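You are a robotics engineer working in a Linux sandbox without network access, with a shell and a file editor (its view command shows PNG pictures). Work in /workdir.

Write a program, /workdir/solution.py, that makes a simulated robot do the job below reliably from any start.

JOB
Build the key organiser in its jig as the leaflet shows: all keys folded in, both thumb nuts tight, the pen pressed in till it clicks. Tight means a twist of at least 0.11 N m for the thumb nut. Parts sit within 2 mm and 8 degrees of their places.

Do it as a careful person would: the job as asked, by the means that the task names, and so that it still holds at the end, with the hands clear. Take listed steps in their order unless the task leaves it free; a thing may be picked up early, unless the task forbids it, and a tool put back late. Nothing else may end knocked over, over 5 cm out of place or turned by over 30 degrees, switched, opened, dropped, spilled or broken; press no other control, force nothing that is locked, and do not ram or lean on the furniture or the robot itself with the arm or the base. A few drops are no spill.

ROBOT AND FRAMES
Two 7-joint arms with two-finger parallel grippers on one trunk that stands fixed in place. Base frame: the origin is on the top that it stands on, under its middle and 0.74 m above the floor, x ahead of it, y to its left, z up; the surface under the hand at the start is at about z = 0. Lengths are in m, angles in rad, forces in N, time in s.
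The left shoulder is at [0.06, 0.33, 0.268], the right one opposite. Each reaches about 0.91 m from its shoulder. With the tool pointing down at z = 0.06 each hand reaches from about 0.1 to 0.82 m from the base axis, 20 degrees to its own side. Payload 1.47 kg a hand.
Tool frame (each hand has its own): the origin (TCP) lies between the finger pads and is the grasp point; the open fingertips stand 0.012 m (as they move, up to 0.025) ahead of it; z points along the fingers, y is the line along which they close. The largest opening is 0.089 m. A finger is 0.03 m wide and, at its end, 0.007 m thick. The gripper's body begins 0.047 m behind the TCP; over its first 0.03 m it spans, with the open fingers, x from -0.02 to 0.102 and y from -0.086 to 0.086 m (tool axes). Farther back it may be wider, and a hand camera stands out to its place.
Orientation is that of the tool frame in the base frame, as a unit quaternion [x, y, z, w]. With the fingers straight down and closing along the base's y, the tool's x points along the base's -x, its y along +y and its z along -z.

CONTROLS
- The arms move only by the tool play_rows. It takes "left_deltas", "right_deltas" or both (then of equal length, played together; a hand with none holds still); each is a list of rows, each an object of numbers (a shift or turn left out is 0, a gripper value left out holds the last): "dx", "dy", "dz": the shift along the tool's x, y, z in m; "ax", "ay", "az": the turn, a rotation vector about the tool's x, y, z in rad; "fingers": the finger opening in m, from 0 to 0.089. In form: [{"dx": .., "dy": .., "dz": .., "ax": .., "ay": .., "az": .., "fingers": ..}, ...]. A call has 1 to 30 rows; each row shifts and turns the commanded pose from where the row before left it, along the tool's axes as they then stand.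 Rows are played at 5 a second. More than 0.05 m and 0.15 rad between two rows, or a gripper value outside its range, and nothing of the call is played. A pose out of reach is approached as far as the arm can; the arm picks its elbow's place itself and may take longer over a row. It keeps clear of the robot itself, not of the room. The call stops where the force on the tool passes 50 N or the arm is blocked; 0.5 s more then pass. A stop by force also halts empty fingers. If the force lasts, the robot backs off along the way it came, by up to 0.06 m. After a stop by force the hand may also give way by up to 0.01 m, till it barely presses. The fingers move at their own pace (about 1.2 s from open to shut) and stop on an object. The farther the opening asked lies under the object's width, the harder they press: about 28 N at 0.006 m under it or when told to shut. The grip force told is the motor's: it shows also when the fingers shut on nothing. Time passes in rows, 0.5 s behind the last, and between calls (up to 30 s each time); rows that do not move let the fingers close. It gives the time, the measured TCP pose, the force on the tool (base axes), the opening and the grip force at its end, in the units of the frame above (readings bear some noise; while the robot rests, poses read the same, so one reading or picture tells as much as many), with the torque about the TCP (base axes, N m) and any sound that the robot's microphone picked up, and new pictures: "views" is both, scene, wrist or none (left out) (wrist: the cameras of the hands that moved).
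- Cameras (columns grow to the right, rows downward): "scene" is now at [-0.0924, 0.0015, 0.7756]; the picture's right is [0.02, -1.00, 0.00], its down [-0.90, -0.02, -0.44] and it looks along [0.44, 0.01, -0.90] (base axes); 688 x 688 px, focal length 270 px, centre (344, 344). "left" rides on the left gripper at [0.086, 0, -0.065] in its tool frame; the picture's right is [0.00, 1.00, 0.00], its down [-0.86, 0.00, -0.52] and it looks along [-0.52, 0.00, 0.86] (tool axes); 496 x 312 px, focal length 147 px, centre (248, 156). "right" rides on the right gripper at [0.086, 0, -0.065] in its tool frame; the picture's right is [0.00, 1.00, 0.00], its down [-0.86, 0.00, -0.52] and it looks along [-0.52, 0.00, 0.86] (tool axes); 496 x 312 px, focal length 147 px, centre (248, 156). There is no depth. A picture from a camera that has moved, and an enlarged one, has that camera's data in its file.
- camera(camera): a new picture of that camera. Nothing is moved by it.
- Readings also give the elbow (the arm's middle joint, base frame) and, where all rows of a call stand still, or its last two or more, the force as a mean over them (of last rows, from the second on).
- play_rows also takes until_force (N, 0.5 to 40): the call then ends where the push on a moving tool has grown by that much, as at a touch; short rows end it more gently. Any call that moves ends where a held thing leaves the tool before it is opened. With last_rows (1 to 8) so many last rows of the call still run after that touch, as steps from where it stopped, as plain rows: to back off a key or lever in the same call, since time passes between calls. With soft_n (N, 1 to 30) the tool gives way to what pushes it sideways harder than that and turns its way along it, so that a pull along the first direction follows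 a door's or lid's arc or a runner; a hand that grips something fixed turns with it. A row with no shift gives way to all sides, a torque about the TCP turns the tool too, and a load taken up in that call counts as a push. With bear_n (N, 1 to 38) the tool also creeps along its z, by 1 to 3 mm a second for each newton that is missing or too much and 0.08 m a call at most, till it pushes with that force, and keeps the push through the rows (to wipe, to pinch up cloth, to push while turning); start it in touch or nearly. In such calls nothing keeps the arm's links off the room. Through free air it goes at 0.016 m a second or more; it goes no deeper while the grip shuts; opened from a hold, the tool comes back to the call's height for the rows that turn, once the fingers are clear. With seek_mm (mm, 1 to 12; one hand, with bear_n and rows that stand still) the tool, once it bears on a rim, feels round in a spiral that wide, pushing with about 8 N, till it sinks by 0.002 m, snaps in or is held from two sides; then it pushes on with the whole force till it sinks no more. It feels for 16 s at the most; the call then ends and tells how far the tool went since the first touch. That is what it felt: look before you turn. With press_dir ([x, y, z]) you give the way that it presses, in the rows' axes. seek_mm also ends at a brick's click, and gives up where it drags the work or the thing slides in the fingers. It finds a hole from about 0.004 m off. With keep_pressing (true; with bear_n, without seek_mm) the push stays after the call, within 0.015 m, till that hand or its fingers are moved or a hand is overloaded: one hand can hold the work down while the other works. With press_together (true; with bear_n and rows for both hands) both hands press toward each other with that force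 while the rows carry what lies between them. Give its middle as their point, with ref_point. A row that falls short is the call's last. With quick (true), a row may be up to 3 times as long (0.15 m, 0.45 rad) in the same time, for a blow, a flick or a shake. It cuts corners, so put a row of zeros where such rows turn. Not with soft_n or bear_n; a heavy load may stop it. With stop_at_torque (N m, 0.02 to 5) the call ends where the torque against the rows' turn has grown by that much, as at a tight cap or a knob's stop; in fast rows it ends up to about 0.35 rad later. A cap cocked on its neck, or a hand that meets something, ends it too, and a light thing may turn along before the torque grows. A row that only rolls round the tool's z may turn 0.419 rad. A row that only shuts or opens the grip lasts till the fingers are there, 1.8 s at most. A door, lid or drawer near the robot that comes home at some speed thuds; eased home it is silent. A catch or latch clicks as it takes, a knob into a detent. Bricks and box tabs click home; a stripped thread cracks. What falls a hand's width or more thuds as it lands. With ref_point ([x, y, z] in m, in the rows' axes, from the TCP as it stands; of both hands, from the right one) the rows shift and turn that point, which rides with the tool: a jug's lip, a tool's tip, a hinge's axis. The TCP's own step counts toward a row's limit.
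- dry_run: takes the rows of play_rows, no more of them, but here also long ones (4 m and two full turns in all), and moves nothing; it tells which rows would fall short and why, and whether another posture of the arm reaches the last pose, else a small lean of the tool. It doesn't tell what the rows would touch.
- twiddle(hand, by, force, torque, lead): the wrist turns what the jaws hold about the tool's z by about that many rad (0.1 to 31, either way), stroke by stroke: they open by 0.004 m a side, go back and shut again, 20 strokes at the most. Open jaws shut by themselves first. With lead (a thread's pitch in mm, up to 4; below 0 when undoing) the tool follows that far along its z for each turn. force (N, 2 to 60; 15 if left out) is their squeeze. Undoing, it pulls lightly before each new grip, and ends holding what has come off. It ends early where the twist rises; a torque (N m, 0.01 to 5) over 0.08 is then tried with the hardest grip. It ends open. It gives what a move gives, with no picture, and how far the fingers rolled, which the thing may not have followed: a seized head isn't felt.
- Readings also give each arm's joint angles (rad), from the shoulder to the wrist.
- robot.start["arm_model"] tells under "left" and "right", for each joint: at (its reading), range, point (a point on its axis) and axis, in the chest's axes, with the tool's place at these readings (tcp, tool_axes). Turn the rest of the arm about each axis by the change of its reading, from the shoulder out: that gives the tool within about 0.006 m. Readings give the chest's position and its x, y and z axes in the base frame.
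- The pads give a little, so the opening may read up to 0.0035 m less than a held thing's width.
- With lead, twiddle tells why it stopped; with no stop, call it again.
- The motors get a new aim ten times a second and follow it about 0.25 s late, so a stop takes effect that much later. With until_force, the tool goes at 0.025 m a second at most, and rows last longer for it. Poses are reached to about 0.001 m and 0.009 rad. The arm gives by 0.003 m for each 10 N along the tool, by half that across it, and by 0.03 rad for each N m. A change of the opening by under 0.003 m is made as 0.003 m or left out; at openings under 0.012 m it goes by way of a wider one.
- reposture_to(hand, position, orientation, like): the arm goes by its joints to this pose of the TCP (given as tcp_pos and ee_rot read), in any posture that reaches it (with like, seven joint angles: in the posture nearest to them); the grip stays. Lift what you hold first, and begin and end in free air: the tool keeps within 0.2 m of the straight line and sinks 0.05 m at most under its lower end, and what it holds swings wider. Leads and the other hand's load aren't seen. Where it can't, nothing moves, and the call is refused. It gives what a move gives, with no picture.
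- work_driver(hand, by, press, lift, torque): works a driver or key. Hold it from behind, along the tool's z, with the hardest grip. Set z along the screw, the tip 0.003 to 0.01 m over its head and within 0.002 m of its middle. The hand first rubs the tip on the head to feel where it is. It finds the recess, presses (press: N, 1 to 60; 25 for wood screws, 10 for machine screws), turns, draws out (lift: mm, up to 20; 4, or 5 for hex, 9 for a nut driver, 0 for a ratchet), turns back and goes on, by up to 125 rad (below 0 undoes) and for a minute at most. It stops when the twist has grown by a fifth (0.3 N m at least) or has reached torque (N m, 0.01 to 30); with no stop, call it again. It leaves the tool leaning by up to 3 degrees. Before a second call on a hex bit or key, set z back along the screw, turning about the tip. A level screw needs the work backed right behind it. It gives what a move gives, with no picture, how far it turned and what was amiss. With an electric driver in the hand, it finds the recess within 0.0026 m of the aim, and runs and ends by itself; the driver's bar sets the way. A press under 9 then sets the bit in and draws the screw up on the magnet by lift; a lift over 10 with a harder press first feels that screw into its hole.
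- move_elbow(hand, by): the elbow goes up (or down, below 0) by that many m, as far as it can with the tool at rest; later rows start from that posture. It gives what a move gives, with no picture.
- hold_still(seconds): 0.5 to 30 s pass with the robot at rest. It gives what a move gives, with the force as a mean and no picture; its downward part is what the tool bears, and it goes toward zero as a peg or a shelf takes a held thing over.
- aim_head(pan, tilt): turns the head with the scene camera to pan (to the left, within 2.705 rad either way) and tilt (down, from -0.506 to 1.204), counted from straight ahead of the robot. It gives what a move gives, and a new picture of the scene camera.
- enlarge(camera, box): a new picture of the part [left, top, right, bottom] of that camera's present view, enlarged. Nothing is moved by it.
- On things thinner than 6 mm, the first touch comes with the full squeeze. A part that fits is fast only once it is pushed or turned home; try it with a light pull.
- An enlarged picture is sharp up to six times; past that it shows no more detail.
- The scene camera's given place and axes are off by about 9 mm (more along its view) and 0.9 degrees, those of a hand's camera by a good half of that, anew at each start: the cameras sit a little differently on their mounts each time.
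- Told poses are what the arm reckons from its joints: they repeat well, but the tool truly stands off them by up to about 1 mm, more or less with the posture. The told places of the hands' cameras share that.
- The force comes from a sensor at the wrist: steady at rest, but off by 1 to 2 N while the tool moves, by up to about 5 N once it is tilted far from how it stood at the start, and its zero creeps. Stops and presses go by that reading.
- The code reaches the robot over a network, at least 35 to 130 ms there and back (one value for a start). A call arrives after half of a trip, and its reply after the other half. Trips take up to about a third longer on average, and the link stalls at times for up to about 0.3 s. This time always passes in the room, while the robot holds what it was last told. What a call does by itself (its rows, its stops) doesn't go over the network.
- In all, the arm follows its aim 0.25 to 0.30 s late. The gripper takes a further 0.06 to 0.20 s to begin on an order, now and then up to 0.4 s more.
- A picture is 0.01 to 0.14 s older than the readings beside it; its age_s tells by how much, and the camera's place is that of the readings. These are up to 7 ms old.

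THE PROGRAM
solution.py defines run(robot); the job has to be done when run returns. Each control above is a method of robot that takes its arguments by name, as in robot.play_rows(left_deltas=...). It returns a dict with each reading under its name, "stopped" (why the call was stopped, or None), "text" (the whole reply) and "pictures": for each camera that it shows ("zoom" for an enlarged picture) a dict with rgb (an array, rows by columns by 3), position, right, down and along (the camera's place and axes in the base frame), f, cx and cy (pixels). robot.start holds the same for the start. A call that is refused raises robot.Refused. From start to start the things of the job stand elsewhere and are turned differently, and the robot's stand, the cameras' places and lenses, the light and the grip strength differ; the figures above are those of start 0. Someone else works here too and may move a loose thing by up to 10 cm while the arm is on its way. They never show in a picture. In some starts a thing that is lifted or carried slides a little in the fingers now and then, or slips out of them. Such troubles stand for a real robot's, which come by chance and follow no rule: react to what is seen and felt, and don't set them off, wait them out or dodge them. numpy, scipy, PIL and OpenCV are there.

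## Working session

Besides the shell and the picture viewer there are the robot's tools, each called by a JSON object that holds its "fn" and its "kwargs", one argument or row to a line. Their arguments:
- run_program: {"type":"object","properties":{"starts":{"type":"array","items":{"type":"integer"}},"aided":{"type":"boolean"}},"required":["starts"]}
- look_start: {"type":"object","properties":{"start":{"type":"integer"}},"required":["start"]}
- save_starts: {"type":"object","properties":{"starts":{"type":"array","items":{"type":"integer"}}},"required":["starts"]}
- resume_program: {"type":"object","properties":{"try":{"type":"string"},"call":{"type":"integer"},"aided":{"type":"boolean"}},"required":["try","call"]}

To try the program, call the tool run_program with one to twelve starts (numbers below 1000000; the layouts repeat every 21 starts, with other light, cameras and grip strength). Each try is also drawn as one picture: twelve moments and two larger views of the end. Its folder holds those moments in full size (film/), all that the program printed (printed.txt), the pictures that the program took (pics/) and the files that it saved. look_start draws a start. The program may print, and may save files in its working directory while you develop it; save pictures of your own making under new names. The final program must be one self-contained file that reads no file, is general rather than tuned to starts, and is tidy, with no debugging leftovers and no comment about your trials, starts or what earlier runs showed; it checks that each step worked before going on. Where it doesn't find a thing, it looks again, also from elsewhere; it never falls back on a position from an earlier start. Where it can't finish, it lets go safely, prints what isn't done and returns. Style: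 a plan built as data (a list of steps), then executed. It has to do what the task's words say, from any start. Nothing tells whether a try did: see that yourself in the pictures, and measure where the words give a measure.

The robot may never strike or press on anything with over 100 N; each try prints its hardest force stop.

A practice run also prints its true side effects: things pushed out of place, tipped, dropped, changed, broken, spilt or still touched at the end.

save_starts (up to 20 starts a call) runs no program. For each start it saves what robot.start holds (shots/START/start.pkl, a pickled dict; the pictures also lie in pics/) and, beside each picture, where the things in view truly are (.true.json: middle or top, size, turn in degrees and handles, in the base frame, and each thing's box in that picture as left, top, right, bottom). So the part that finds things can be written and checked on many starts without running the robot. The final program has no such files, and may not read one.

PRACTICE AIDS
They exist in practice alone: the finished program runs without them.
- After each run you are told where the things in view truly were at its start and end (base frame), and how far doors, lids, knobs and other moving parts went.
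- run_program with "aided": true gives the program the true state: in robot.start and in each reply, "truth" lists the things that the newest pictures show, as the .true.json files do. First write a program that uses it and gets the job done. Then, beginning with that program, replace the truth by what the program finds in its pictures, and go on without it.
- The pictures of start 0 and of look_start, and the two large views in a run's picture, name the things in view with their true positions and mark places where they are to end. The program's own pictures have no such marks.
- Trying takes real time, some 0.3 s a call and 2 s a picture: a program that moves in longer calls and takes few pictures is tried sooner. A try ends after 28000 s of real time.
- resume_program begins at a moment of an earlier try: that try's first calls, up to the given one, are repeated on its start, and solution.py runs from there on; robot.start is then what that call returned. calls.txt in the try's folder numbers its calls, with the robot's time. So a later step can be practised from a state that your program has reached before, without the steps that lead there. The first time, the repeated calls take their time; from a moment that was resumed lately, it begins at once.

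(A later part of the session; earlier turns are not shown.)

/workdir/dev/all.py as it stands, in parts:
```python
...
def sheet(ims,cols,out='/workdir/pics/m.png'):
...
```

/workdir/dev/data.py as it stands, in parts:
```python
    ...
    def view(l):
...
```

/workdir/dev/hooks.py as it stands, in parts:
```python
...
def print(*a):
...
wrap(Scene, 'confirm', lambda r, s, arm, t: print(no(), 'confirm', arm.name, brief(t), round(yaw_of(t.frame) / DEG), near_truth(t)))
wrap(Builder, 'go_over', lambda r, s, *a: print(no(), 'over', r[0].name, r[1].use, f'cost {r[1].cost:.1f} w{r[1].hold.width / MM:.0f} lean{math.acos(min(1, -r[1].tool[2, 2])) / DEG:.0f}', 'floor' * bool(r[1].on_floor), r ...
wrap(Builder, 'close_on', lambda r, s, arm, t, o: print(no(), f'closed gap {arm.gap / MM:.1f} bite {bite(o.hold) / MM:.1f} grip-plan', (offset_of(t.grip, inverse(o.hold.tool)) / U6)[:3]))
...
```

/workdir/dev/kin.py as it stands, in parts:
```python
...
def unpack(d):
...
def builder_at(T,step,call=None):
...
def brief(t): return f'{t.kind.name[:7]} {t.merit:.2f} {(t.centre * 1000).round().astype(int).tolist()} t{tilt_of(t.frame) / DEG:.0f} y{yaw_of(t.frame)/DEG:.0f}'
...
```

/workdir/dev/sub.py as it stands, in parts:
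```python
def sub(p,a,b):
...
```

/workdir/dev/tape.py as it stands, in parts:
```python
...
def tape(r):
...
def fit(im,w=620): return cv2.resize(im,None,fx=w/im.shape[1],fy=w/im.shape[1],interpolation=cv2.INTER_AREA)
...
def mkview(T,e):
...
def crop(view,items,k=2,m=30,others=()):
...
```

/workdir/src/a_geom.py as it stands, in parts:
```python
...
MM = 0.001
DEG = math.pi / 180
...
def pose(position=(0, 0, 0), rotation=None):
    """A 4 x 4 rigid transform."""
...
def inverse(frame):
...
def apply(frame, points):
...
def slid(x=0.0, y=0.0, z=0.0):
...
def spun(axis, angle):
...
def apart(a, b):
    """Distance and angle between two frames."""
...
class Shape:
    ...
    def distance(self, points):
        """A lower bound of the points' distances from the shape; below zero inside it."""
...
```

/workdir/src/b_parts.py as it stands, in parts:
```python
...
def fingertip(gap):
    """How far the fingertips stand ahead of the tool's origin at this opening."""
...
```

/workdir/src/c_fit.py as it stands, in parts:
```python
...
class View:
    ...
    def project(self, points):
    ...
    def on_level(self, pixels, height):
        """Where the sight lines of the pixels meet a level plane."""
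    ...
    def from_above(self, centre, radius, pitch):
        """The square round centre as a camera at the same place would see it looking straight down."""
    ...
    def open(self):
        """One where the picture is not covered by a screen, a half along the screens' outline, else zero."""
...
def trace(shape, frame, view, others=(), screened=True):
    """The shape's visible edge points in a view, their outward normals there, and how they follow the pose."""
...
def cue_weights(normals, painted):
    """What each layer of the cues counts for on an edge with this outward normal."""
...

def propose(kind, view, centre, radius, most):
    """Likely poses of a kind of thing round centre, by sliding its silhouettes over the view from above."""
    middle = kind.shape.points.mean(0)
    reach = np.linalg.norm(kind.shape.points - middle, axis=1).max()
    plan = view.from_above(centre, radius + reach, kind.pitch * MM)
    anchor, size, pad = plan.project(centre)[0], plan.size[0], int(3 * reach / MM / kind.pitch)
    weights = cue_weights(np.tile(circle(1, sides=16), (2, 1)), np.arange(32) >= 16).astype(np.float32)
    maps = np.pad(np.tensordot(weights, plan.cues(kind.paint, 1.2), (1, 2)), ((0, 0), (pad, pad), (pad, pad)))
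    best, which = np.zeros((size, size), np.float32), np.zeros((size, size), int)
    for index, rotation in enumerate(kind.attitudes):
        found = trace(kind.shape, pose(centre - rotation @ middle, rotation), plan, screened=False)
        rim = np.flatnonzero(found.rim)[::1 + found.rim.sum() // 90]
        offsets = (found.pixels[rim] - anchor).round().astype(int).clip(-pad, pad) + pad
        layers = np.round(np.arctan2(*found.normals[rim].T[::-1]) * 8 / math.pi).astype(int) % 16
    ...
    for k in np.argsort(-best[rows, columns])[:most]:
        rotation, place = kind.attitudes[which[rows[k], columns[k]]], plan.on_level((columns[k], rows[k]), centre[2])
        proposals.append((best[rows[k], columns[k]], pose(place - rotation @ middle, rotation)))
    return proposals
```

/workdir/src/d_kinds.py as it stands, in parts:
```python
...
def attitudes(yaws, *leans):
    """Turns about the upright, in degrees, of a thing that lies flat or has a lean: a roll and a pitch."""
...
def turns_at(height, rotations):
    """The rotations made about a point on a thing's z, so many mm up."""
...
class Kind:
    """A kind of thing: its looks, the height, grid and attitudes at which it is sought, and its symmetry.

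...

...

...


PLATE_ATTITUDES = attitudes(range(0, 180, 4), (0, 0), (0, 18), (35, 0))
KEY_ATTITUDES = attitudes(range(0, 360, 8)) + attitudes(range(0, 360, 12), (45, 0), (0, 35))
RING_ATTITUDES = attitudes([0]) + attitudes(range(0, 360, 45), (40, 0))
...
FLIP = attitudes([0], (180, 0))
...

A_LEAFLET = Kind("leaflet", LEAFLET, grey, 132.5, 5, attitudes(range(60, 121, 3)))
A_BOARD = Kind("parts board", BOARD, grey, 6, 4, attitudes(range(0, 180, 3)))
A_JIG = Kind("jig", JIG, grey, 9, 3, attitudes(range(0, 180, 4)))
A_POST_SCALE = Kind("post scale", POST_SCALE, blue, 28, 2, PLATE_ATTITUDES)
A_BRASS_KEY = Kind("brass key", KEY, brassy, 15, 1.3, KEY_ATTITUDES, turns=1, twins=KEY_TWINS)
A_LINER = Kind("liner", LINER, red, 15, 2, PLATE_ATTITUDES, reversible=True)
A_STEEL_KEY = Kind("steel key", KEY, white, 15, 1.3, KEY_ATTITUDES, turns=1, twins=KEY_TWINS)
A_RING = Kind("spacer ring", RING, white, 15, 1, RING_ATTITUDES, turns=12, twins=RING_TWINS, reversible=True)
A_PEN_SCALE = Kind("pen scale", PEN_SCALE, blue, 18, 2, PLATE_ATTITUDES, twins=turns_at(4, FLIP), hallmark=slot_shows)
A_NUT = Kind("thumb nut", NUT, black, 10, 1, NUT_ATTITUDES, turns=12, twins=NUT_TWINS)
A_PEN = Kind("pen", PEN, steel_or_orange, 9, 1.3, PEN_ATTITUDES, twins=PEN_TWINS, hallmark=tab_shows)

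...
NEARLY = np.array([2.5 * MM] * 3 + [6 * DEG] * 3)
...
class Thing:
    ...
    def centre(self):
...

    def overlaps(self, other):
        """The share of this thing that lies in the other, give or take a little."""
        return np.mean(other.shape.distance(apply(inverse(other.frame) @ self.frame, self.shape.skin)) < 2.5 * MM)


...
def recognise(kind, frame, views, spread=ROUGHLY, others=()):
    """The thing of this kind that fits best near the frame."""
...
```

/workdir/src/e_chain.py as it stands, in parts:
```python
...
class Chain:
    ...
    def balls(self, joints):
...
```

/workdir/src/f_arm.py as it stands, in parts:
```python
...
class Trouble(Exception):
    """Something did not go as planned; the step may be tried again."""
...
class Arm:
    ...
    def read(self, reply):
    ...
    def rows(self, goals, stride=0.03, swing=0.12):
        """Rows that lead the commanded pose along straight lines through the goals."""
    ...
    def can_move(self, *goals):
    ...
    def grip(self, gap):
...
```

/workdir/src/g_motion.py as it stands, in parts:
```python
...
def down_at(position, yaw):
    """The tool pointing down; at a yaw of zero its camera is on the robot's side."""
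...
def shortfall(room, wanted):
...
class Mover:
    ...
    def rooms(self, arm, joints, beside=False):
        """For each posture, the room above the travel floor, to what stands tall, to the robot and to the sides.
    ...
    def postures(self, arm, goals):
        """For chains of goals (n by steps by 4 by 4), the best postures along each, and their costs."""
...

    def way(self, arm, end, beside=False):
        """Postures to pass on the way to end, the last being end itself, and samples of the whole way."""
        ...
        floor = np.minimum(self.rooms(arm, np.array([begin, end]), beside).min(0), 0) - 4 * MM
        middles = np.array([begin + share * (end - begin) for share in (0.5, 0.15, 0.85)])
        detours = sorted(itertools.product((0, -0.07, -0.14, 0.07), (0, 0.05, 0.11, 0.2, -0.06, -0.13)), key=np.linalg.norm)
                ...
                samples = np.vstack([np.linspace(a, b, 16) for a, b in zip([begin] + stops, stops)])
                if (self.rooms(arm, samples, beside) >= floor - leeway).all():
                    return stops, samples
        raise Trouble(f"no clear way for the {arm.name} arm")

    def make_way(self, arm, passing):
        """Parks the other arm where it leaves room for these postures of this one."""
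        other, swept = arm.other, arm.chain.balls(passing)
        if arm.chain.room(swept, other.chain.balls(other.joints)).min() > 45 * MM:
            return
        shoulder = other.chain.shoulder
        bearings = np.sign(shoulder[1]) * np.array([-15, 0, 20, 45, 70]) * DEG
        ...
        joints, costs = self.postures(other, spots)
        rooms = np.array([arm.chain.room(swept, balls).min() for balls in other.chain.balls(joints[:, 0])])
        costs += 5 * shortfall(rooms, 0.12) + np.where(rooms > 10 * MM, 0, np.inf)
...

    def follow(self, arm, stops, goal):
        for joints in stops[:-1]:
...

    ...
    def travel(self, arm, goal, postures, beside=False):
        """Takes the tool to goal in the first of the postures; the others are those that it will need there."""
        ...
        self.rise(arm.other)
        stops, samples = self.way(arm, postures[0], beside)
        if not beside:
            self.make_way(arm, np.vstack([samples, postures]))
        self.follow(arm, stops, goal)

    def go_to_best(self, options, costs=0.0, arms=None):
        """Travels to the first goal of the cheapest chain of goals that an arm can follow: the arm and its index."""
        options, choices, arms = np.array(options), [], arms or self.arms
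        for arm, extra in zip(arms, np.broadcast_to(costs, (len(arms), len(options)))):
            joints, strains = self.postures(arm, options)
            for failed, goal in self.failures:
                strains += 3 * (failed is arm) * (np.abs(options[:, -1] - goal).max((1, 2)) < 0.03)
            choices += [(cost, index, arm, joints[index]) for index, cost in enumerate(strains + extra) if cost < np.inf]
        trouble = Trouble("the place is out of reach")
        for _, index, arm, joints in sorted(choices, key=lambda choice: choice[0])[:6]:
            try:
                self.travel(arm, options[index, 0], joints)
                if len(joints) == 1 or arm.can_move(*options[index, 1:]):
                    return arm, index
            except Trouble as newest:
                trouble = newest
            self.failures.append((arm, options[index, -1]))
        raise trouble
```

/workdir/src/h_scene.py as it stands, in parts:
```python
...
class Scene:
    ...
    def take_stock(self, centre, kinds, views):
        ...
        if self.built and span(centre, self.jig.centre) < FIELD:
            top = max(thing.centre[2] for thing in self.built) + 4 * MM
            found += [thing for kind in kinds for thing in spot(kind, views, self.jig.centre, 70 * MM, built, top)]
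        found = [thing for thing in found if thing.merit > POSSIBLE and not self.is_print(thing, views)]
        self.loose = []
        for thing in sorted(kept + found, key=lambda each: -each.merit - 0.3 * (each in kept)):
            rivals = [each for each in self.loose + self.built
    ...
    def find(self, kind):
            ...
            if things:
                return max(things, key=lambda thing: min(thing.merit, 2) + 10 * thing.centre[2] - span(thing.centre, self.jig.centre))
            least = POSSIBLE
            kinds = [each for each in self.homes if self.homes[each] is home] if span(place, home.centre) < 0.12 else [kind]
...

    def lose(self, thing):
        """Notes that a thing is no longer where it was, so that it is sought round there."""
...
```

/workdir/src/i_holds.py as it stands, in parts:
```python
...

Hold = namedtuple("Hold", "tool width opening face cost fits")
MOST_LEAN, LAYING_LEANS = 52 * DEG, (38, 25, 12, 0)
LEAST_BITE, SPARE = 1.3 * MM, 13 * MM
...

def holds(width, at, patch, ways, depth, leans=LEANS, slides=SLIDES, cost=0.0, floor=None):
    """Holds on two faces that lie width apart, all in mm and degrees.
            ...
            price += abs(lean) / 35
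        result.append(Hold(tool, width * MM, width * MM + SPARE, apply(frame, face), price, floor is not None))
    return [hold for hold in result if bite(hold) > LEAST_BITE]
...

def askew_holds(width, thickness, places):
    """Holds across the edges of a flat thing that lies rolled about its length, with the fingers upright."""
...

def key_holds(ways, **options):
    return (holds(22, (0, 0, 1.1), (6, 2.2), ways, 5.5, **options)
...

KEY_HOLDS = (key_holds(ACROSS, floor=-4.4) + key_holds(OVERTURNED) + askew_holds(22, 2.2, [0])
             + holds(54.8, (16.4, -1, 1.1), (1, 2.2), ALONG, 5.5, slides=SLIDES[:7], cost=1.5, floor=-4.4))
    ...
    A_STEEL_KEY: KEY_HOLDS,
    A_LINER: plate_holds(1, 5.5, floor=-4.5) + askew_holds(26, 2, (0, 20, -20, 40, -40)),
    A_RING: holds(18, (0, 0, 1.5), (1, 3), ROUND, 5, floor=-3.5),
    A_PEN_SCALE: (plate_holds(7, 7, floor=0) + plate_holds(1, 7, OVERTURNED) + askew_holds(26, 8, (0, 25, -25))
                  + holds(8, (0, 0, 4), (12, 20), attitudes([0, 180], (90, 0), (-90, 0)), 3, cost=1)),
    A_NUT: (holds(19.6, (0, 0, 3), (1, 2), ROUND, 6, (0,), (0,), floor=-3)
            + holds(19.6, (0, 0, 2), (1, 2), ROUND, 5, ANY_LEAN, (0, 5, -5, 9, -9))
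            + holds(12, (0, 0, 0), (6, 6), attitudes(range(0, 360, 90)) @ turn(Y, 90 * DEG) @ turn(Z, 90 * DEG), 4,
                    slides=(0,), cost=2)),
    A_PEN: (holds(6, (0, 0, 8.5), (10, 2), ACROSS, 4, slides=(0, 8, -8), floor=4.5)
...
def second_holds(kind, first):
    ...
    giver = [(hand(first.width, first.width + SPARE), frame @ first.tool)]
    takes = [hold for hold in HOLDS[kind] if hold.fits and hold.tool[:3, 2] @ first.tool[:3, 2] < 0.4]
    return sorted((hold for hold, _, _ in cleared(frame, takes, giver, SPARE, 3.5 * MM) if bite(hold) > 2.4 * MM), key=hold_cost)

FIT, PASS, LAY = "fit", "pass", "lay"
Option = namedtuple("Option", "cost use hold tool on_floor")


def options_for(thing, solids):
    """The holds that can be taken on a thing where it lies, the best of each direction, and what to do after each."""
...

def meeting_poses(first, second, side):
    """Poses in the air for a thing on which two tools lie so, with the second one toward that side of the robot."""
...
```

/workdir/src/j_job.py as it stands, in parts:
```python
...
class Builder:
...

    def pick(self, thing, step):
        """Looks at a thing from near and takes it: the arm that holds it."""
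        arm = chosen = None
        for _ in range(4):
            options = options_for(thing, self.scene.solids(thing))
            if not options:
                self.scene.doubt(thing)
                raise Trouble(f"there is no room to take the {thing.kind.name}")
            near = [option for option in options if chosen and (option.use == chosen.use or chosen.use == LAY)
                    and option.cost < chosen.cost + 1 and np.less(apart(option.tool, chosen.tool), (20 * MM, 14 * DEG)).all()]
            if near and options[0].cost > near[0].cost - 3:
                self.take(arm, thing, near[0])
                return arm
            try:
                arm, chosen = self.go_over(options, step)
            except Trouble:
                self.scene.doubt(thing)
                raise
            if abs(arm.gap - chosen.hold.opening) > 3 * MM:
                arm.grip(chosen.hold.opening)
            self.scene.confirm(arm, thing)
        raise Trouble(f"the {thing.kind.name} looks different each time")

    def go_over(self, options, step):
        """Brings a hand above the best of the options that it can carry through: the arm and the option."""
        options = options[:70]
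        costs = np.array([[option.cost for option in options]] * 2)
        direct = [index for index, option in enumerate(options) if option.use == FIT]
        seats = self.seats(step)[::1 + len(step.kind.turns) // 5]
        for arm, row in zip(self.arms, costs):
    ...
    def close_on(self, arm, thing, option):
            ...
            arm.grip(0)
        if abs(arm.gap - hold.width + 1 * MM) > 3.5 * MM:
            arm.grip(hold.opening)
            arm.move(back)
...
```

```bash
cd /workdir; export OMP_NUM_THREADS=1; python3 - <<'E'
exec(open('/workdir/dev/kin.py').read())
ims=[]
for run,kind in (('025_start2','brass key'),('025_start4','pen'),('025_start7','thumb nut')):
    T=tape(run); V=[e for e in T['views'] if e['why'] in('confirm','views_of')]
    V=[e for e in V if e['call']>T['states'][-1]['call']]
    C=[e for e in V if e['why']=='confirm']
    print(run,len(V),len(C))
    e=C[0] if C else V[-1]; v=mkview(T,e)
    th=unpack(e['thing']) if C else [unpack(d) for d in e['loose'] if d['kind']==kind][0]
    print(brief(th),[brief(unpack(d)) for d in e['loose']])
    st=T['states'][-1]
    im=crop(v,[(th.shape,th.frame)]+[(unpack(d).shape,d['frame']) for d in st['boards']],2 if C else 4,70 if C else 40); ims.append(fit(im,560))
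sheet(ims,3)
E
dev/lg 025_start2 all | sed -n '/STEP 2/,$p' | head; dev/lg 025_start7 all | sed -n '/STEP 10/,$p' | head -8
```

```text
025_start2 24 12
brass k 1.80 [266, 379, 15] t37 y-97 ['pen sca 2.58 [382, -226, 20] t0 y90', 'pen 2.44 [295, -278, 12] t90 y-111', 'steel k 2.35 [282, -199, 18] t0 y-90', 'steel k 2.34 [237, -199, 18] t0 y-89', 'thumb n 2.17 [198, -220, 8] t20 y174', 'thumb n 2.14 [388, -133, 8] t19 y93', 'liner 2.42 [328, 354, 17] t0 y91', 'spacer  2.28 [272, 305, 15] t39 y-177', 'spacer  2.26 [235, 304, 19] t0 y0', 'brass k 1.80 [266, 379, 15] t37 y-97']
025_start4 14 4
pen 2.12 [426, -218, 3] t90 y86 ['pen 2.12 [426, -218, 3] t90 y86']
025_start7 14 0
STEP 2
 #128 stock ['liner 2.42 [328, 354, 17] t0', 'spacer  2.28 [272, 305, 15] t39', 'spacer  2.26 [235, 304, 19] t0', 'brass k 1.80 [266, 379, 15] t37']
 #131 over right fit cost 3.7 w55 lean6 floor [1.3  1.05 0.   0.85 0.   1.14 1.42]
 #138 confirm right brass k 1.83 [266, 379, 13] t32 -97 err [-0.73 -0.07 -0.91] t34 y-97.0
there is no room to take the brass key
 #149 stock ['liner 2.45 [328, 354, 18] t0', 'spacer  2.38 [235, 304, 19] t0', 'spacer  2.31 [272, 305, 16] t41', 'brass k 1.97 [266, 379, 15] t38']
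 #153 over right fit cost 3.4 w55 lean6 floor [ 1.3   1.07  0.01  0.8  -0.02  1.18  1.44]
 #159 confirm right brass k 1.72 [266, 379, 13] t33 -97 err [-1.39  0.32 -0.67] t34 y-97.0
there is no room to take the brass key
 #169 stock ['liner 2.42 [329, 354, 17] t0', 'spacer  2.23 [235, 304, 18] t0', 'spacer  2.20 [272, 305, 15] t39', 'brass k 1.91 [266, 379, 15] t37']
STEP 10
 #333 stock ['pen 2.22 [269, -463, 7] t0', 'thumb n 1.94 [289, -212, 18] t20']
there is no room to take the thumb nut
 #342 stock ['thumb n 1.52 [294, -218, 24] t64']
there is no room to take the thumb nut
 #351 stock []
 #359 stock ['pen 2.19 [269, -463, 7] t0', 'thumb n 1.84 [204, -429, 15] t0']
the place is out of reachTraceback (most recent call last):
  File "<stdin>", line 9, in <module>
IndexError: list index out of range
```

View /workdir/pics/m.png

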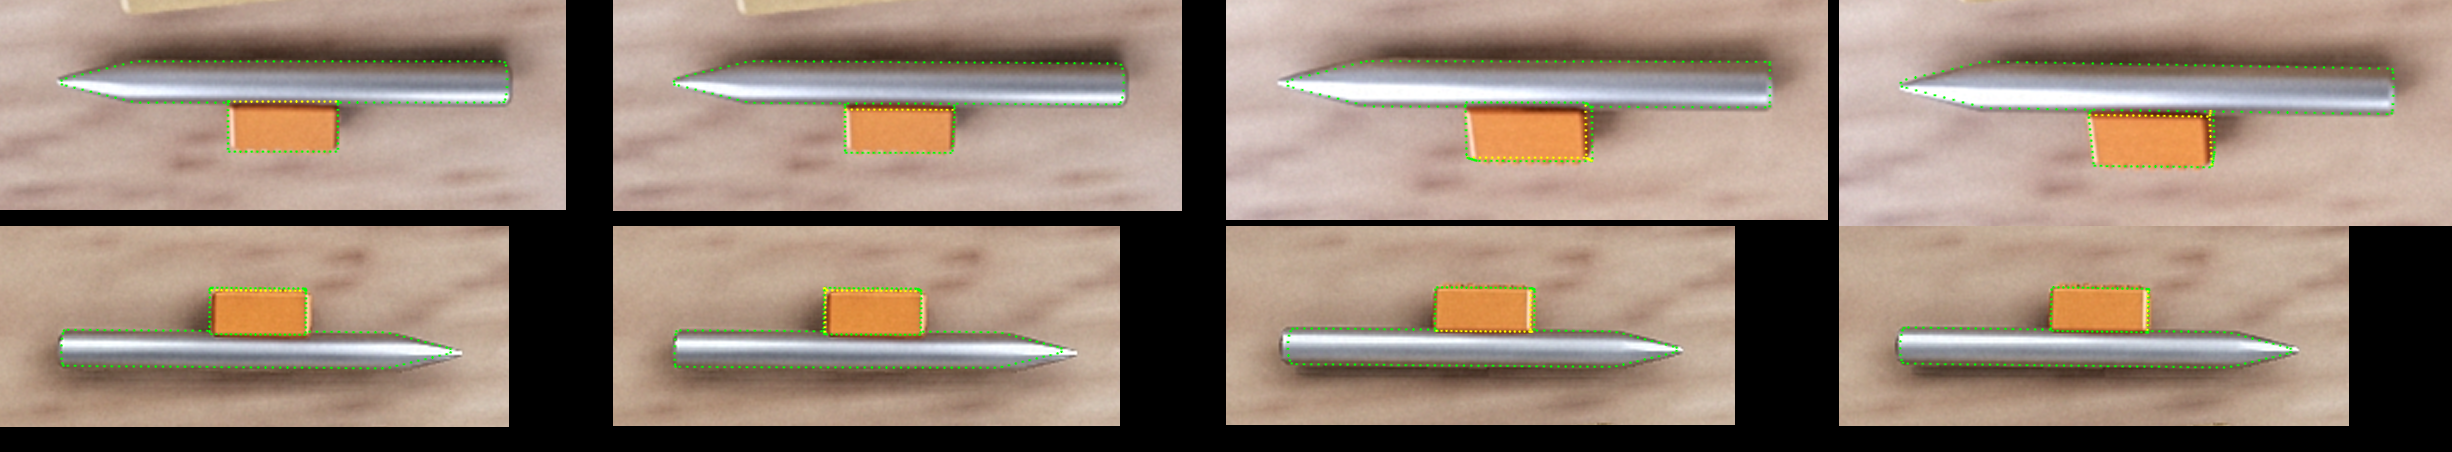

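```bash
cd /workdir; export OMP_NUM_THREADS=1; python3 - <<'E'
exec(open('/workdir/dev/kin.py').read())
ims=[]
for run,kind in (('025_start2','brass key'),('025_start4','pen'),('025_start5','post scale')):
    T=tape(run); C=[e for e in T['views'] if e['why'] in('confirm',) and e['call']>T['states'][-1]['call']]
    e=C[0]; v=mkview(T,e); th=unpack(e['thing']); st=T['states'][-1]
    im=crop(v,[(th.shape,th.frame)],2,70); ims.append(fit(im,520))
sheet(ims,3)
E
dev/lg 025_start5 all | cut -c1-170 | head -50
```

```text
== 025_start5
 #16 fixtures ['jig 0.88 [197, -66, 9] t0', 'parts b 1.21 [261, 179, 4] t0', 'parts b 0.96 [260, -361, 4] t0', 'leaflet 0.83 [510, -39, 132] t0']
 #32 stock ['brass k 2.40 [184, 208, 18] t0', 'liner 2.39 [279, 180, 17] t0', 'spacer  2.34 [230, 132, 18] t0', 'brass k 2.34 [229, 208, 18] t0', 'pos
 #32 stock ['pen sca 2.59 [329, -359, 19] t0', 'steel k 2.44 [184, -332, 19] t0', 'steel k 2.38 [229, -332, 19] t0', 'thumb n 2.37 [146, -382, 11] t22
STEP 0
  #34 reposture_to refused: it found no way there; nothing moved
  #36 reposture_to refused: it found no way there; nothing moved
 #38 over left fit cost 1.6 w26 lean28  [ 1.58 -0.57  0.05  2.94 -0.41  1.1   0.11]
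 #47 confirm left post sc 1.89 [155, 150, 24] t0 76 err [4.5  1.49 1.3 ] t21 y77.0
 #50 over right fit cost 1.4 w5 lean0  [ 1.34  0.39  0.04  1.94 -0.02  0.81  0.07]
 #59 confirm right post sc 2.22 [149, 149, 23] t21 78 err [-1.26 -0.15  0.38] t21 y77.0
 #62 over right fit cost 1.6 w26 lean28  [ 1.51  0.1   0.02  2.38 -0.89  0.53  0.89]
 #71 confirm right post sc 2.31 [150, 149, 23] t21 78 err [-0.23 -0.    0.2 ] t21 y77.0
 #74 closed gap 26.0 bite 3.1 grip-plan [-0.19  0.05 -0.25]
  #76 play_rows stopped: stopped in row 2 (right hand): the held thing left the tool; the commanded pose is now the measured one
the post scale slipped out of the fingers
 #86 stock ['liner 2.48 [278, 180, 18] t0', 'spacer  2.38 [229, 132, 19] t0', 'spacer  2.35 [178, 135, 17] t42', 'brass k 2.12 [229, 207, 19] t0', 'br
 #96 stock ['spacer  2.42 [230, 132, 19] t0', 'liner 2.40 [279, 180, 17] t0', 'spacer  2.36 [179, 135, 17] t44', 'brass k 2.33 [229, 207, 19] t0', 'br
 #104 stock ['liner 2.49 [278, 180, 17] t0', 'spacer  2.40 [178, 135, 15] t44', 'spacer  2.37 [229, 132, 18] t0', 'brass k 2.28 [199, 209, 15] t19', '
 #113 stock []
 #124 stock []
 #133 stock []
 #141 stock []
 #150 stock []
 #159 stock ['post sc 1.47 [330, -331, 32] t0']
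 #162 over right fit cost 1.4 w5 lean0  [-0.18 -0.45  0.01  2.9   0.    0.69 -1.23]
the post scale is not where it was seen
 #187 stock []
 #196 stock ['spacer  2.39 [230, 132, 19] t0', 'liner 2.38 [279, 180, 18] t0', 'spacer  2.32 [179, 135, 17] t44', 'brass k 2.28 [229, 207, 19] t0', 'b
 #204 stock []
 #214 stock []
 #223 stock ['post sc 1.92 [327, -360, 25] t0']
 #225 over right fit cost 1.4 w5 lean0 floor [-0.29 -0.43  0.02  2.89  0.01  0.68  1.29]
 #233 confirm right post sc 1.76 [332, -362, 30] t14 87 err [ 218.69 -516.88   21.97] t113 y74.0
the fingers did not close on the post scale as they should
 #247 stock []
 #256 stock ['liner 2.42 [279, 180, 17] t0', 'spacer  2.37 [229, 132, 18] t0', 'brass k 2.35 [229, 207, 17] t0', 'spacer  2.35 [178, 135, 16] t44', 'b
 #259 over right fit cost 0.7 w26 lean0  [ 1.42  0.24  0.02  2.15 -0.01  0.75  0.14]
the post scale is not where it was seen
 #278 stock []
 #287 stock ['liner 2.44 [279, 180, 18] t0', 'spacer  2.40 [229, 132, 19] t0', 'brass k 2.33 [229, 207, 19] t0', 'brass k 2.26 [199, 209, 15] t22', 's
 #297 stock ['liner 2.45 [278, 180, 17] t0', 'spacer  2.39 [178, 135, 15] t44', 'spacer  2.35 [229, 132, 18] t0', 'brass k 2.27 [199, 209, 14] t19', '
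 #307 stock []
 #316 stock []
 #325 stock []
 #333 stock []
 #341 stock []
 #350 stock []
 #359 stock ['post sc 1.40 [328, -360, 24] t0']
 #361 over right fit cost 1.4 w5 lean0 floor [-0.29 -0.44  0.01  2.89  0.01  0.68  1.32]
```

View /workdir/pics/m.png

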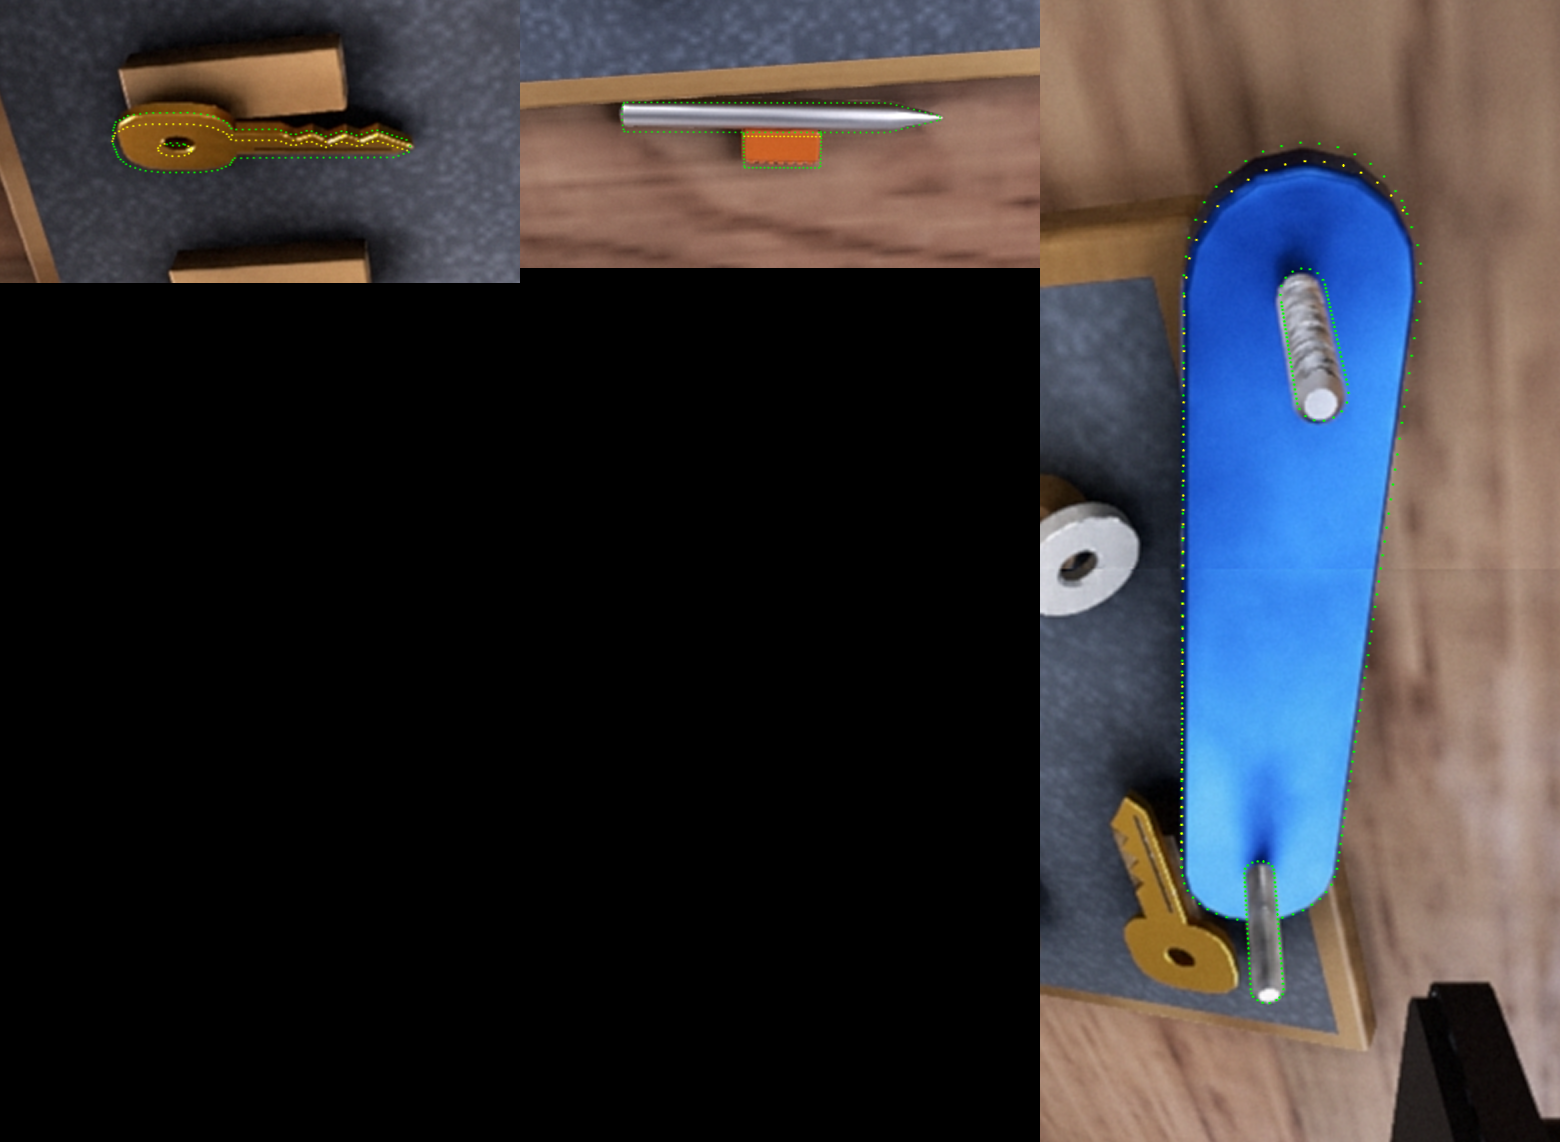

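```bash
cd /workdir; export OMP_NUM_THREADS=1; python3 - <<'E'
exec(open('/workdir/dev/sub.py').read())
def cut(f,a,b,new):
    s=open('src/'+f).read(); i=s.index(a); j=s.index(b,i); open('src/'+f,'w').write(s[:i]+new+s[j:])
# ---- holds
sub('i_holds.py','''Hold = namedtuple("Hold", "tool width opening face cost fits")
''','''FIT, PASS, LAY = "goes to its place", "is passed to the other hand", "is laid down elsewhere"
Hold = namedtuple("Hold", "tool width opening face cost use")
Option = namedtuple("Option", "cost use hold tool on_floor")
''')
sub('i_holds.py','''FIT, PASS, LAY = "fit", "pass", "lay"
Option = namedtuple("Option", "cost use hold tool on_floor")


''','')
sub('i_holds.py','cost=0.0, floor=None):','cost=0.0, floor=None, use=PASS):')
sub('i_holds.py','apply(frame, face), price, floor is not None))','apply(frame, face), price, use if floor is None else FIT))')
cut('i_holds.py','def askew_holds(','def key_holds(','''def rough_holds(thing):
    """Holds on a thing's outermost points wherever two of them face each other: good enough to lay it elsewhere."""
    result = []
    for yaw, lean in itertools.product(range(0, 360, 15), (0, 22, -22, 40, -40)):
        frame = inverse(thing.frame) @ down_at(thing.centre, yaw * DEG) @ spun(Y, lean * DEG)
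        points = apply(inverse(frame), thing.shape.edges[:, :3])
        for x in np.arange(points[:, 0].min() - 11 * MM, points[:, 0].max() + 12 * MM, 4 * MM):
            between = points[np.abs(points[:, 0] - x) < 16 * MM]
            low, high = between[:, 1].min(), between[:, 1].max()
            one, other = (between[np.abs(between[:, 1] - side) < 0.6 * MM] for side in (low, high))
            width = max(round((high - low) / MM), 2) * MM
            skews = np.linalg.norm((one[:, None] - other)[..., ::2], axis=-1) / width
            depths = np.maximum(one[:, None, 2], other[:, 2])
            i, j = np.unravel_index(np.argmin(skews + depths / (8 * MM)), skews.shape)
            touch = np.array([(one[i, 0] + other[j, 0]) / 2, (low + high) / 2, depths[i, j]])
            if skews[i, j] < 0.75 and width < 70 * MM:
                tool = frame @ slid(x, touch[1], touch[2] + 5 * MM - fingertip(width))
                cost = 1 + 2 * skews[i, j] + np.linalg.norm(touch) / (50 * MM)
                result.append(Hold(tool, width, width + SPARE, apply(frame, [touch, touch]), cost, LAY))
    return [hold for hold in result if bite(hold) > LEAST_BITE]


''')
sub('i_holds.py',' + askew_holds(22, 2.2, [0])','')
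sub('i_holds.py',' + askew_holds(26, 2, (0, 20, -20, 40, -40))','')
sub('i_holds.py',' + askew_holds(26, 8, (0, 25, -25))','')
sub('i_holds.py','ANY_LEAN, (0, 5, -5, 9, -9))','ANY_LEAN, (0, 5, -5, 9, -9), use=LAY)')
sub('i_holds.py','''                    slides=(0,), cost=2)),''','''                    slides=(0,), cost=2, use=LAY)),''')
sub('i_holds.py','if hold.fits and hold.tool','if hold.use == FIT and hold.tool')
cut('i_holds.py','def options_for(','def meeting_poses(','''def options_for(thing, solids, thorough):
    """The holds that can be taken on a thing where it lies, the best of each direction, and what to do after each.

    Unless it is to be thorough, the search ends as soon as there are some good ones."""
    options, best = [], {}
    usable = [hold for hold in HOLDS[thing.kind] if (thing.frame @ hold.tool)[2, 2] < -math.cos(MOST_LEAN)]
    for group in ([hold for hold in usable if hold.use == FIT], [hold for hold in usable if hold.use != FIT], None):
        for spare, extra in ((SPARE, 0), (SPARE / 2, 1)):
            if thorough or sum(option.cost < (2.5 if option.use == FIT else 2) for option in options) < 4:
                for hold, room, side_room in cleared(thing.frame, rough_holds(thing) if group is None else group, solids, spare):
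                    tool = thing.frame @ hold.tool
                    cost = (hold_cost(hold) + extra + 2 * shortfall(side_room, 2.4 * MM)
                            + (math.acos(min(-tool[2, 2], 1)) / (50 * DEG)) ** 2)
                    options.append(Option(cost, hold.use, hold, tool, room < 0.8 * MM))
    for option in sorted(options, key=lambda each: each.cost):
        best.setdefault((option.use, tuple(option.hold.tool[:3, :3].round(2).ravel() + 0)), option)
    return sorted((planned(thing, option) for option in best.values()), key=lambda each: each.cost)


def planned(thing, option):
    """Adds to an option's cost what has to follow it."""
    if option.use == FIT:
        return option
    for hold in second_holds(thing.kind, option.hold)[:1] if option.use == PASS else ():
        return option._replace(cost=option.cost + hold_cost(hold) + 2)
    return option._replace(use=LAY, cost=option.cost + 4 + laid(thing.shape, option.hold.tool, option.hold.width)[1])


''')
# ---- job
cut('j_job.py','    def pick(','        costs = np.array([[option.cost for option in options]] * 2)','''    def pick(self, thing, step):
        """Looks at a thing from near and takes it: the arm that holds it."""
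        arm = chosen = None
        thorough = False
        for _ in range(5):
            options = options_for(thing, self.scene.solids(thing), thorough)
            near = [option for option in options if chosen and (option.use == chosen.use or chosen.use == LAY)
                    and option.cost < chosen.cost + 1 and np.less(apart(option.tool, chosen.tool), (20 * MM, 16 * DEG)).all()]
            if near and options[0].cost > min(near[0].cost, chosen.cost) - 3 - 9 * thorough:
                self.take(arm, thing, near[0])
                return arm
            try:
                arm, chosen = self.go_over(options[:400 if thorough else 70], step)
            except Trouble as trouble:
                if thorough:
                    self.scene.doubt(thing)
                    raise Trouble(f"the {thing.kind.name} cannot be taken: {trouble}") from None
                thorough, chosen = True, None
                continue
            if abs(arm.gap - chosen.hold.opening) > 3 * MM:
                arm.grip(chosen.hold.opening)
            self.scene.confirm(arm, thing)
        raise Trouble(f"the {thing.kind.name} looks different each time")

    def go_over(self, options, step):
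        """Brings a hand above the best of the options that it can carry through: the arm and the option."""
        if not options:
            raise Trouble("there is no room for the fingers")
''')
sub('j_job.py','''        if abs(arm.gap - hold.width + 1 * MM) > 3.5 * MM:
''','''        if not (0.4 * hold.width if hold.use == LAY else hold.width - 4.5 * MM) < arm.gap < hold.width + 2.5 * MM:
''')
# ---- motion
cut('g_motion.py','    def way(','        middles =','''    def way(self, arm, end):
        """Postures to pass on the way to end, the last being end itself."""
        chain, begin = arm.chain, arm.joints
        floor = np.minimum(self.rooms(arm, np.array([begin, end]), beside=True).min(0), 0) - 4 * MM
''')
sub('g_motion.py','''                if (self.rooms(arm, samples, beside) >= floor - leeway).all():
                    return stops, samples
''','''                if (self.rooms(arm, samples, beside=True) >= floor - leeway).all():
                    return stops
''')
sub('g_motion.py','''    def make_way(self, arm, passing):
        """Parks the other arm where it leaves room for these postures of this one."""
        other, swept = arm.other, arm.chain.balls(passing)
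        if arm.chain.room(swept, other.chain.balls(other.joints)).min() > 45 * MM:
            return
''','''    def make_way(self, arm, postures):
        """Parks the other arm where it leaves room for these postures of this one, and if it can for the way there."""
        other, swept = arm.other, arm.chain.balls(np.vstack([np.linspace(arm.joints, postures[0], 16), postures]))
        present = arm.chain.room(swept, other.chain.balls(other.joints))
        if present.min() > 45 * MM:
            return
''')
cut('g_motion.py','        rooms = np.array([arm.chain.room(swept','    def follow(','''        rooms = np.array([arm.chain.room(swept, balls) for balls in other.chain.balls(joints[:, 0])])
        costs += 5 * shortfall(rooms.min(1), 0.12) + 5 * shortfall(rooms[:, 15:].min(1), 40 * MM)
        costs[(rooms[:, 15:].min(1) < 5 * MM) | (rooms.min(1) < present.min() + 5 * MM)] = np.inf
        for best in np.argsort(costs)[:min(6, np.isfinite(costs).sum())]:
            try:
                return self.follow(other, self.way(other, joints[best, 0]), spots[best, 0])
            except Trouble:
                continue
        if present[15:].min() < 5 * MM:
            raise Trouble(f"the {other.name} arm cannot make way")

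''')
sub('g_motion.py','''        stops, samples = self.way(arm, postures[0], beside)
        if not beside:
            self.make_way(arm, np.vstack([samples, postures]))
        self.follow(arm, stops, goal)
''','''        if not beside:
            self.make_way(arm, postures)
        self.follow(arm, self.way(arm, postures[0]), goal)
''')
s=open('src/g_motion.py').read(); i=s.index('    def go_to_best(')
open('src/g_motion.py','w').write(s[:i]+'''    def go_to_best(self, options, costs=0.0, arms=None):
        """Travels to the first goal of the cheapest chain of goals that an arm can follow: the arm and its index."""
        options, arms = np.array(options), arms or self.arms
        joints, strains = zip(*(self.postures(arm, options) for arm in arms))
        costs, trouble = np.array(strains) + costs, Trouble("the place is out of reach")
        for _ in range(10):
            shunned = np.zeros_like(costs)
            for failed, goal in self.failures:
                if failed in arms:
                    shunned[arms.index(failed)] += 3 * shortfall(np.abs(options[:, -1] - goal).max((1, 2)), 0.6) ** 2
            which, index = np.unravel_index(np.argmin(costs + shunned), costs.shape)
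            if costs[which, index] == np.inf:
                break
            arm, costs[which, index] = arms[which], np.inf
            try:
                self.travel(arm, options[index, 0], joints[which][index])
                if options.shape[1] == 1 or arm.can_move(*options[index, 1:]):
                    return arm, index
            except Trouble as newest:
                trouble = newest
            costs[which] += 0.7
            self.failures = self.failures[-11:] + [(arm, options[index, -1])]
        raise trouble
''')
sub('g_motion.py','shunned[arms.index(failed)] += 3 * shortfall(np.abs(options[:, -1] - goal).max((1, 2)), 0.6) ** 2',
 'unlike = np.abs((options[:, -1] - goal) * (1, 1, 1, 10)).max((1, 2))\n                    shunned[arms.index(failed)] += 3 * shortfall(unlike, 0.6) ** 2')
# ---- proposals at the height that goes with each attitude
cut('c_fit.py','def propose(','    weights = cue_weights(np.tile','''def propose(kind, view, centre, radius, most):
    """Likely poses of a kind of thing that rests round centre, by sliding its silhouettes over the view from above."""
    middle = kind.shape.points.mean(0)
    reach = np.linalg.norm(kind.shape.points - middle, axis=1).max()
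    places = [centre + Z * ((middle - kind.shape.points) @ rotation[2]).max() for rotation in kind.attitudes]
    plan = view.from_above(places[0], radius + reach, kind.pitch * MM)
    size, pad = plan.size[0], int(3 * reach / MM / kind.pitch)
''')
sub('c_fit.py','''    for index, rotation in enumerate(kind.attitudes):
        found = trace(kind.shape, pose(centre - rotation @ middle, rotation), plan, screened=False)
''','''    for index, (rotation, place) in enumerate(zip(kind.attitudes, places)):
        found = trace(kind.shape, pose(place - rotation @ middle, rotation), plan, screened=False)
''')
sub('c_fit.py','(found.pixels[rim] - anchor)','(found.pixels[rim] - plan.project(place)[0])')
sub('c_fit.py','''        rotation, place = kind.attitudes[which[rows[k], columns[k]]], plan.on_level((columns[k], rows[k]), centre[2])
''','''        index = which[rows[k], columns[k]]
        rotation, place = kind.attitudes[index], plan.on_level((columns[k], rows[k]), places[index][2])
''')
sub('d_kinds.py','the height, grid and attitudes at which it is sought','the height of its foot, the grid and the attitudes at which it is sought')
for old,new in (('grey, 132.5, 5','grey, 0, 5'),('grey, 6, 4','grey, 0, 4'),('grey, 9, 3','grey, 0, 3'),('blue, 28, 2, PLATE_ATTITUDES','blue, 10, 2, PLATE_ATTITUDES + TOPPLED'),('brassy, 15,','brassy, 12,'),('red, 15,','red, 13,'),
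    ('KEY, white, 15,','KEY, white, 12,'),('RING, white, 15,','RING, white, 12,'),('blue, 18, 2, PLATE_ATTITUDES, twins=turns_at(4, FLIP), hallmark=slot_shows)','blue, 12, 2, PLATE_ATTITUDES + ON_EDGE,\n                   twins=turns_at(4, FLIP), hallmark=slot_shows)'),('black, 10,','black, 4,'),('steel_or_orange, 9,','steel_or_orange, 5,'),
    ('KEY_ATTITUDES = ','TOPPLED, ON_EDGE = attitudes(range(0, 360, 4), (113, 0), (85, 0)), attitudes(range(0, 180, 4), (90, 0))\nKEY_ATTITUDES = ')):
    sub('d_kinds.py',old,new)
sub('d_kinds.py','''        return np.mean(other.shape.distance(apply(inverse(other.frame) @ self.frame, self.shape.skin)) < 2.5 * MM)''',
'''        points = apply(inverse(other.frame) @ self.frame, self.shape.edges[self.shape.edges[:, 13] == 1, :3])
        return np.mean(other.shape.distance(points) < slack)''')
sub('d_kinds.py','''    def overlaps(self, other):
        """The share of this thing that lies in the other, give or take a little."""''','''    def overlaps(self, other, slack=2.5 * MM):
        """The share of this thing that lies in the other or within slack of it."""''')
sub('h_scene.py','top = max(thing.centre[2] for thing in self.built) + 4 * MM','top = max(thing.frame[2, 3] for thing in self.built[:9]) + 4 * MM')
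sub('h_scene.py','''        found = [thing for thing in found if thing.merit > POSSIBLE and not self.is_print(thing, views)]
''','''        found = [thing for thing in found if thing.merit > POSSIBLE and not self.is_print(thing, views)
                 and sum(thing.overlaps(each, -MM) for each in self.built + [self.jig]) < 0.2]
''')
sub('h_scene.py','''                return max(things, key=lambda thing: min(thing.merit, 2) + 10 * thing.centre[2] - span(thing.centre, self.jig.centre))
''','''                return max(things, key=self.appeal)
''')
sub('h_scene.py','''    def lose(self''','''    def appeal(self, thing):
        """Of like things, one is preferred that is seen well, lies on top, is near the jig and has given no trouble."""
        troubles = sum(span(thing.centre, each.centre) < 10 * MM for each in self.ghosts)
        return min(thing.merit, 2) + 10 * thing.centre[2] - span(thing.centre, self.jig.centre) - troubles

    def lose(self''')
h=open('dev/hooks.py').read()
h=h.replace("r[0].name, r[1].use,","r[0].name, {FIT: 'fit', PASS: 'pass', LAY: 'lay'}[r[1].use],")
open('dev/hooks.py','w').write(h)
E
grep -n "kind.height" src/*.py | cut -c1-150
python3 - <<'E'
exec(open('/workdir/dev/kin.py').read())
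for run,step,kind in (('025_start2',2,A_BRASS_KEY),('025_start4',11,A_PEN),('025_start1',9,A_NUT)):
    T=tape(run); b,k=builder_at(T,step); c=b.scene
    C=[e for e in T['views'] if e['why']=='confirm' and e['call']>T['states'][-1]['call']]
    th=[t for t in c.loose if t.kind is kind][-1]
    if C: th.frame=recognise(kind,C[0]['thing']['frame'],[mkview(T,e) for e in C[:2]],1.5*NEARLY).frame; c.unsink(th)
    for tho in (False,True):
        t=time.time(); O=options_for(th,c.solids(th),tho); print(brief(th),[(round(float(o.cost),1),o.use[3:7],round(o.hold.width/MM),round(float(bite(o.hold))/MM,1)) for o in O[:6]],len(O),round(time.time()-t,1))
E
```

```text
src/d_kinds.py:221:    centre = np.r_[centre[:2], height or kind.height * MM]
src/d_kinds.py:235:    centre = np.r_[centre[:2], kind.height * MM]Traceback (most recent call last):
  File "<stdin>", line 5, in <module>
IndexError: list index out of range
```

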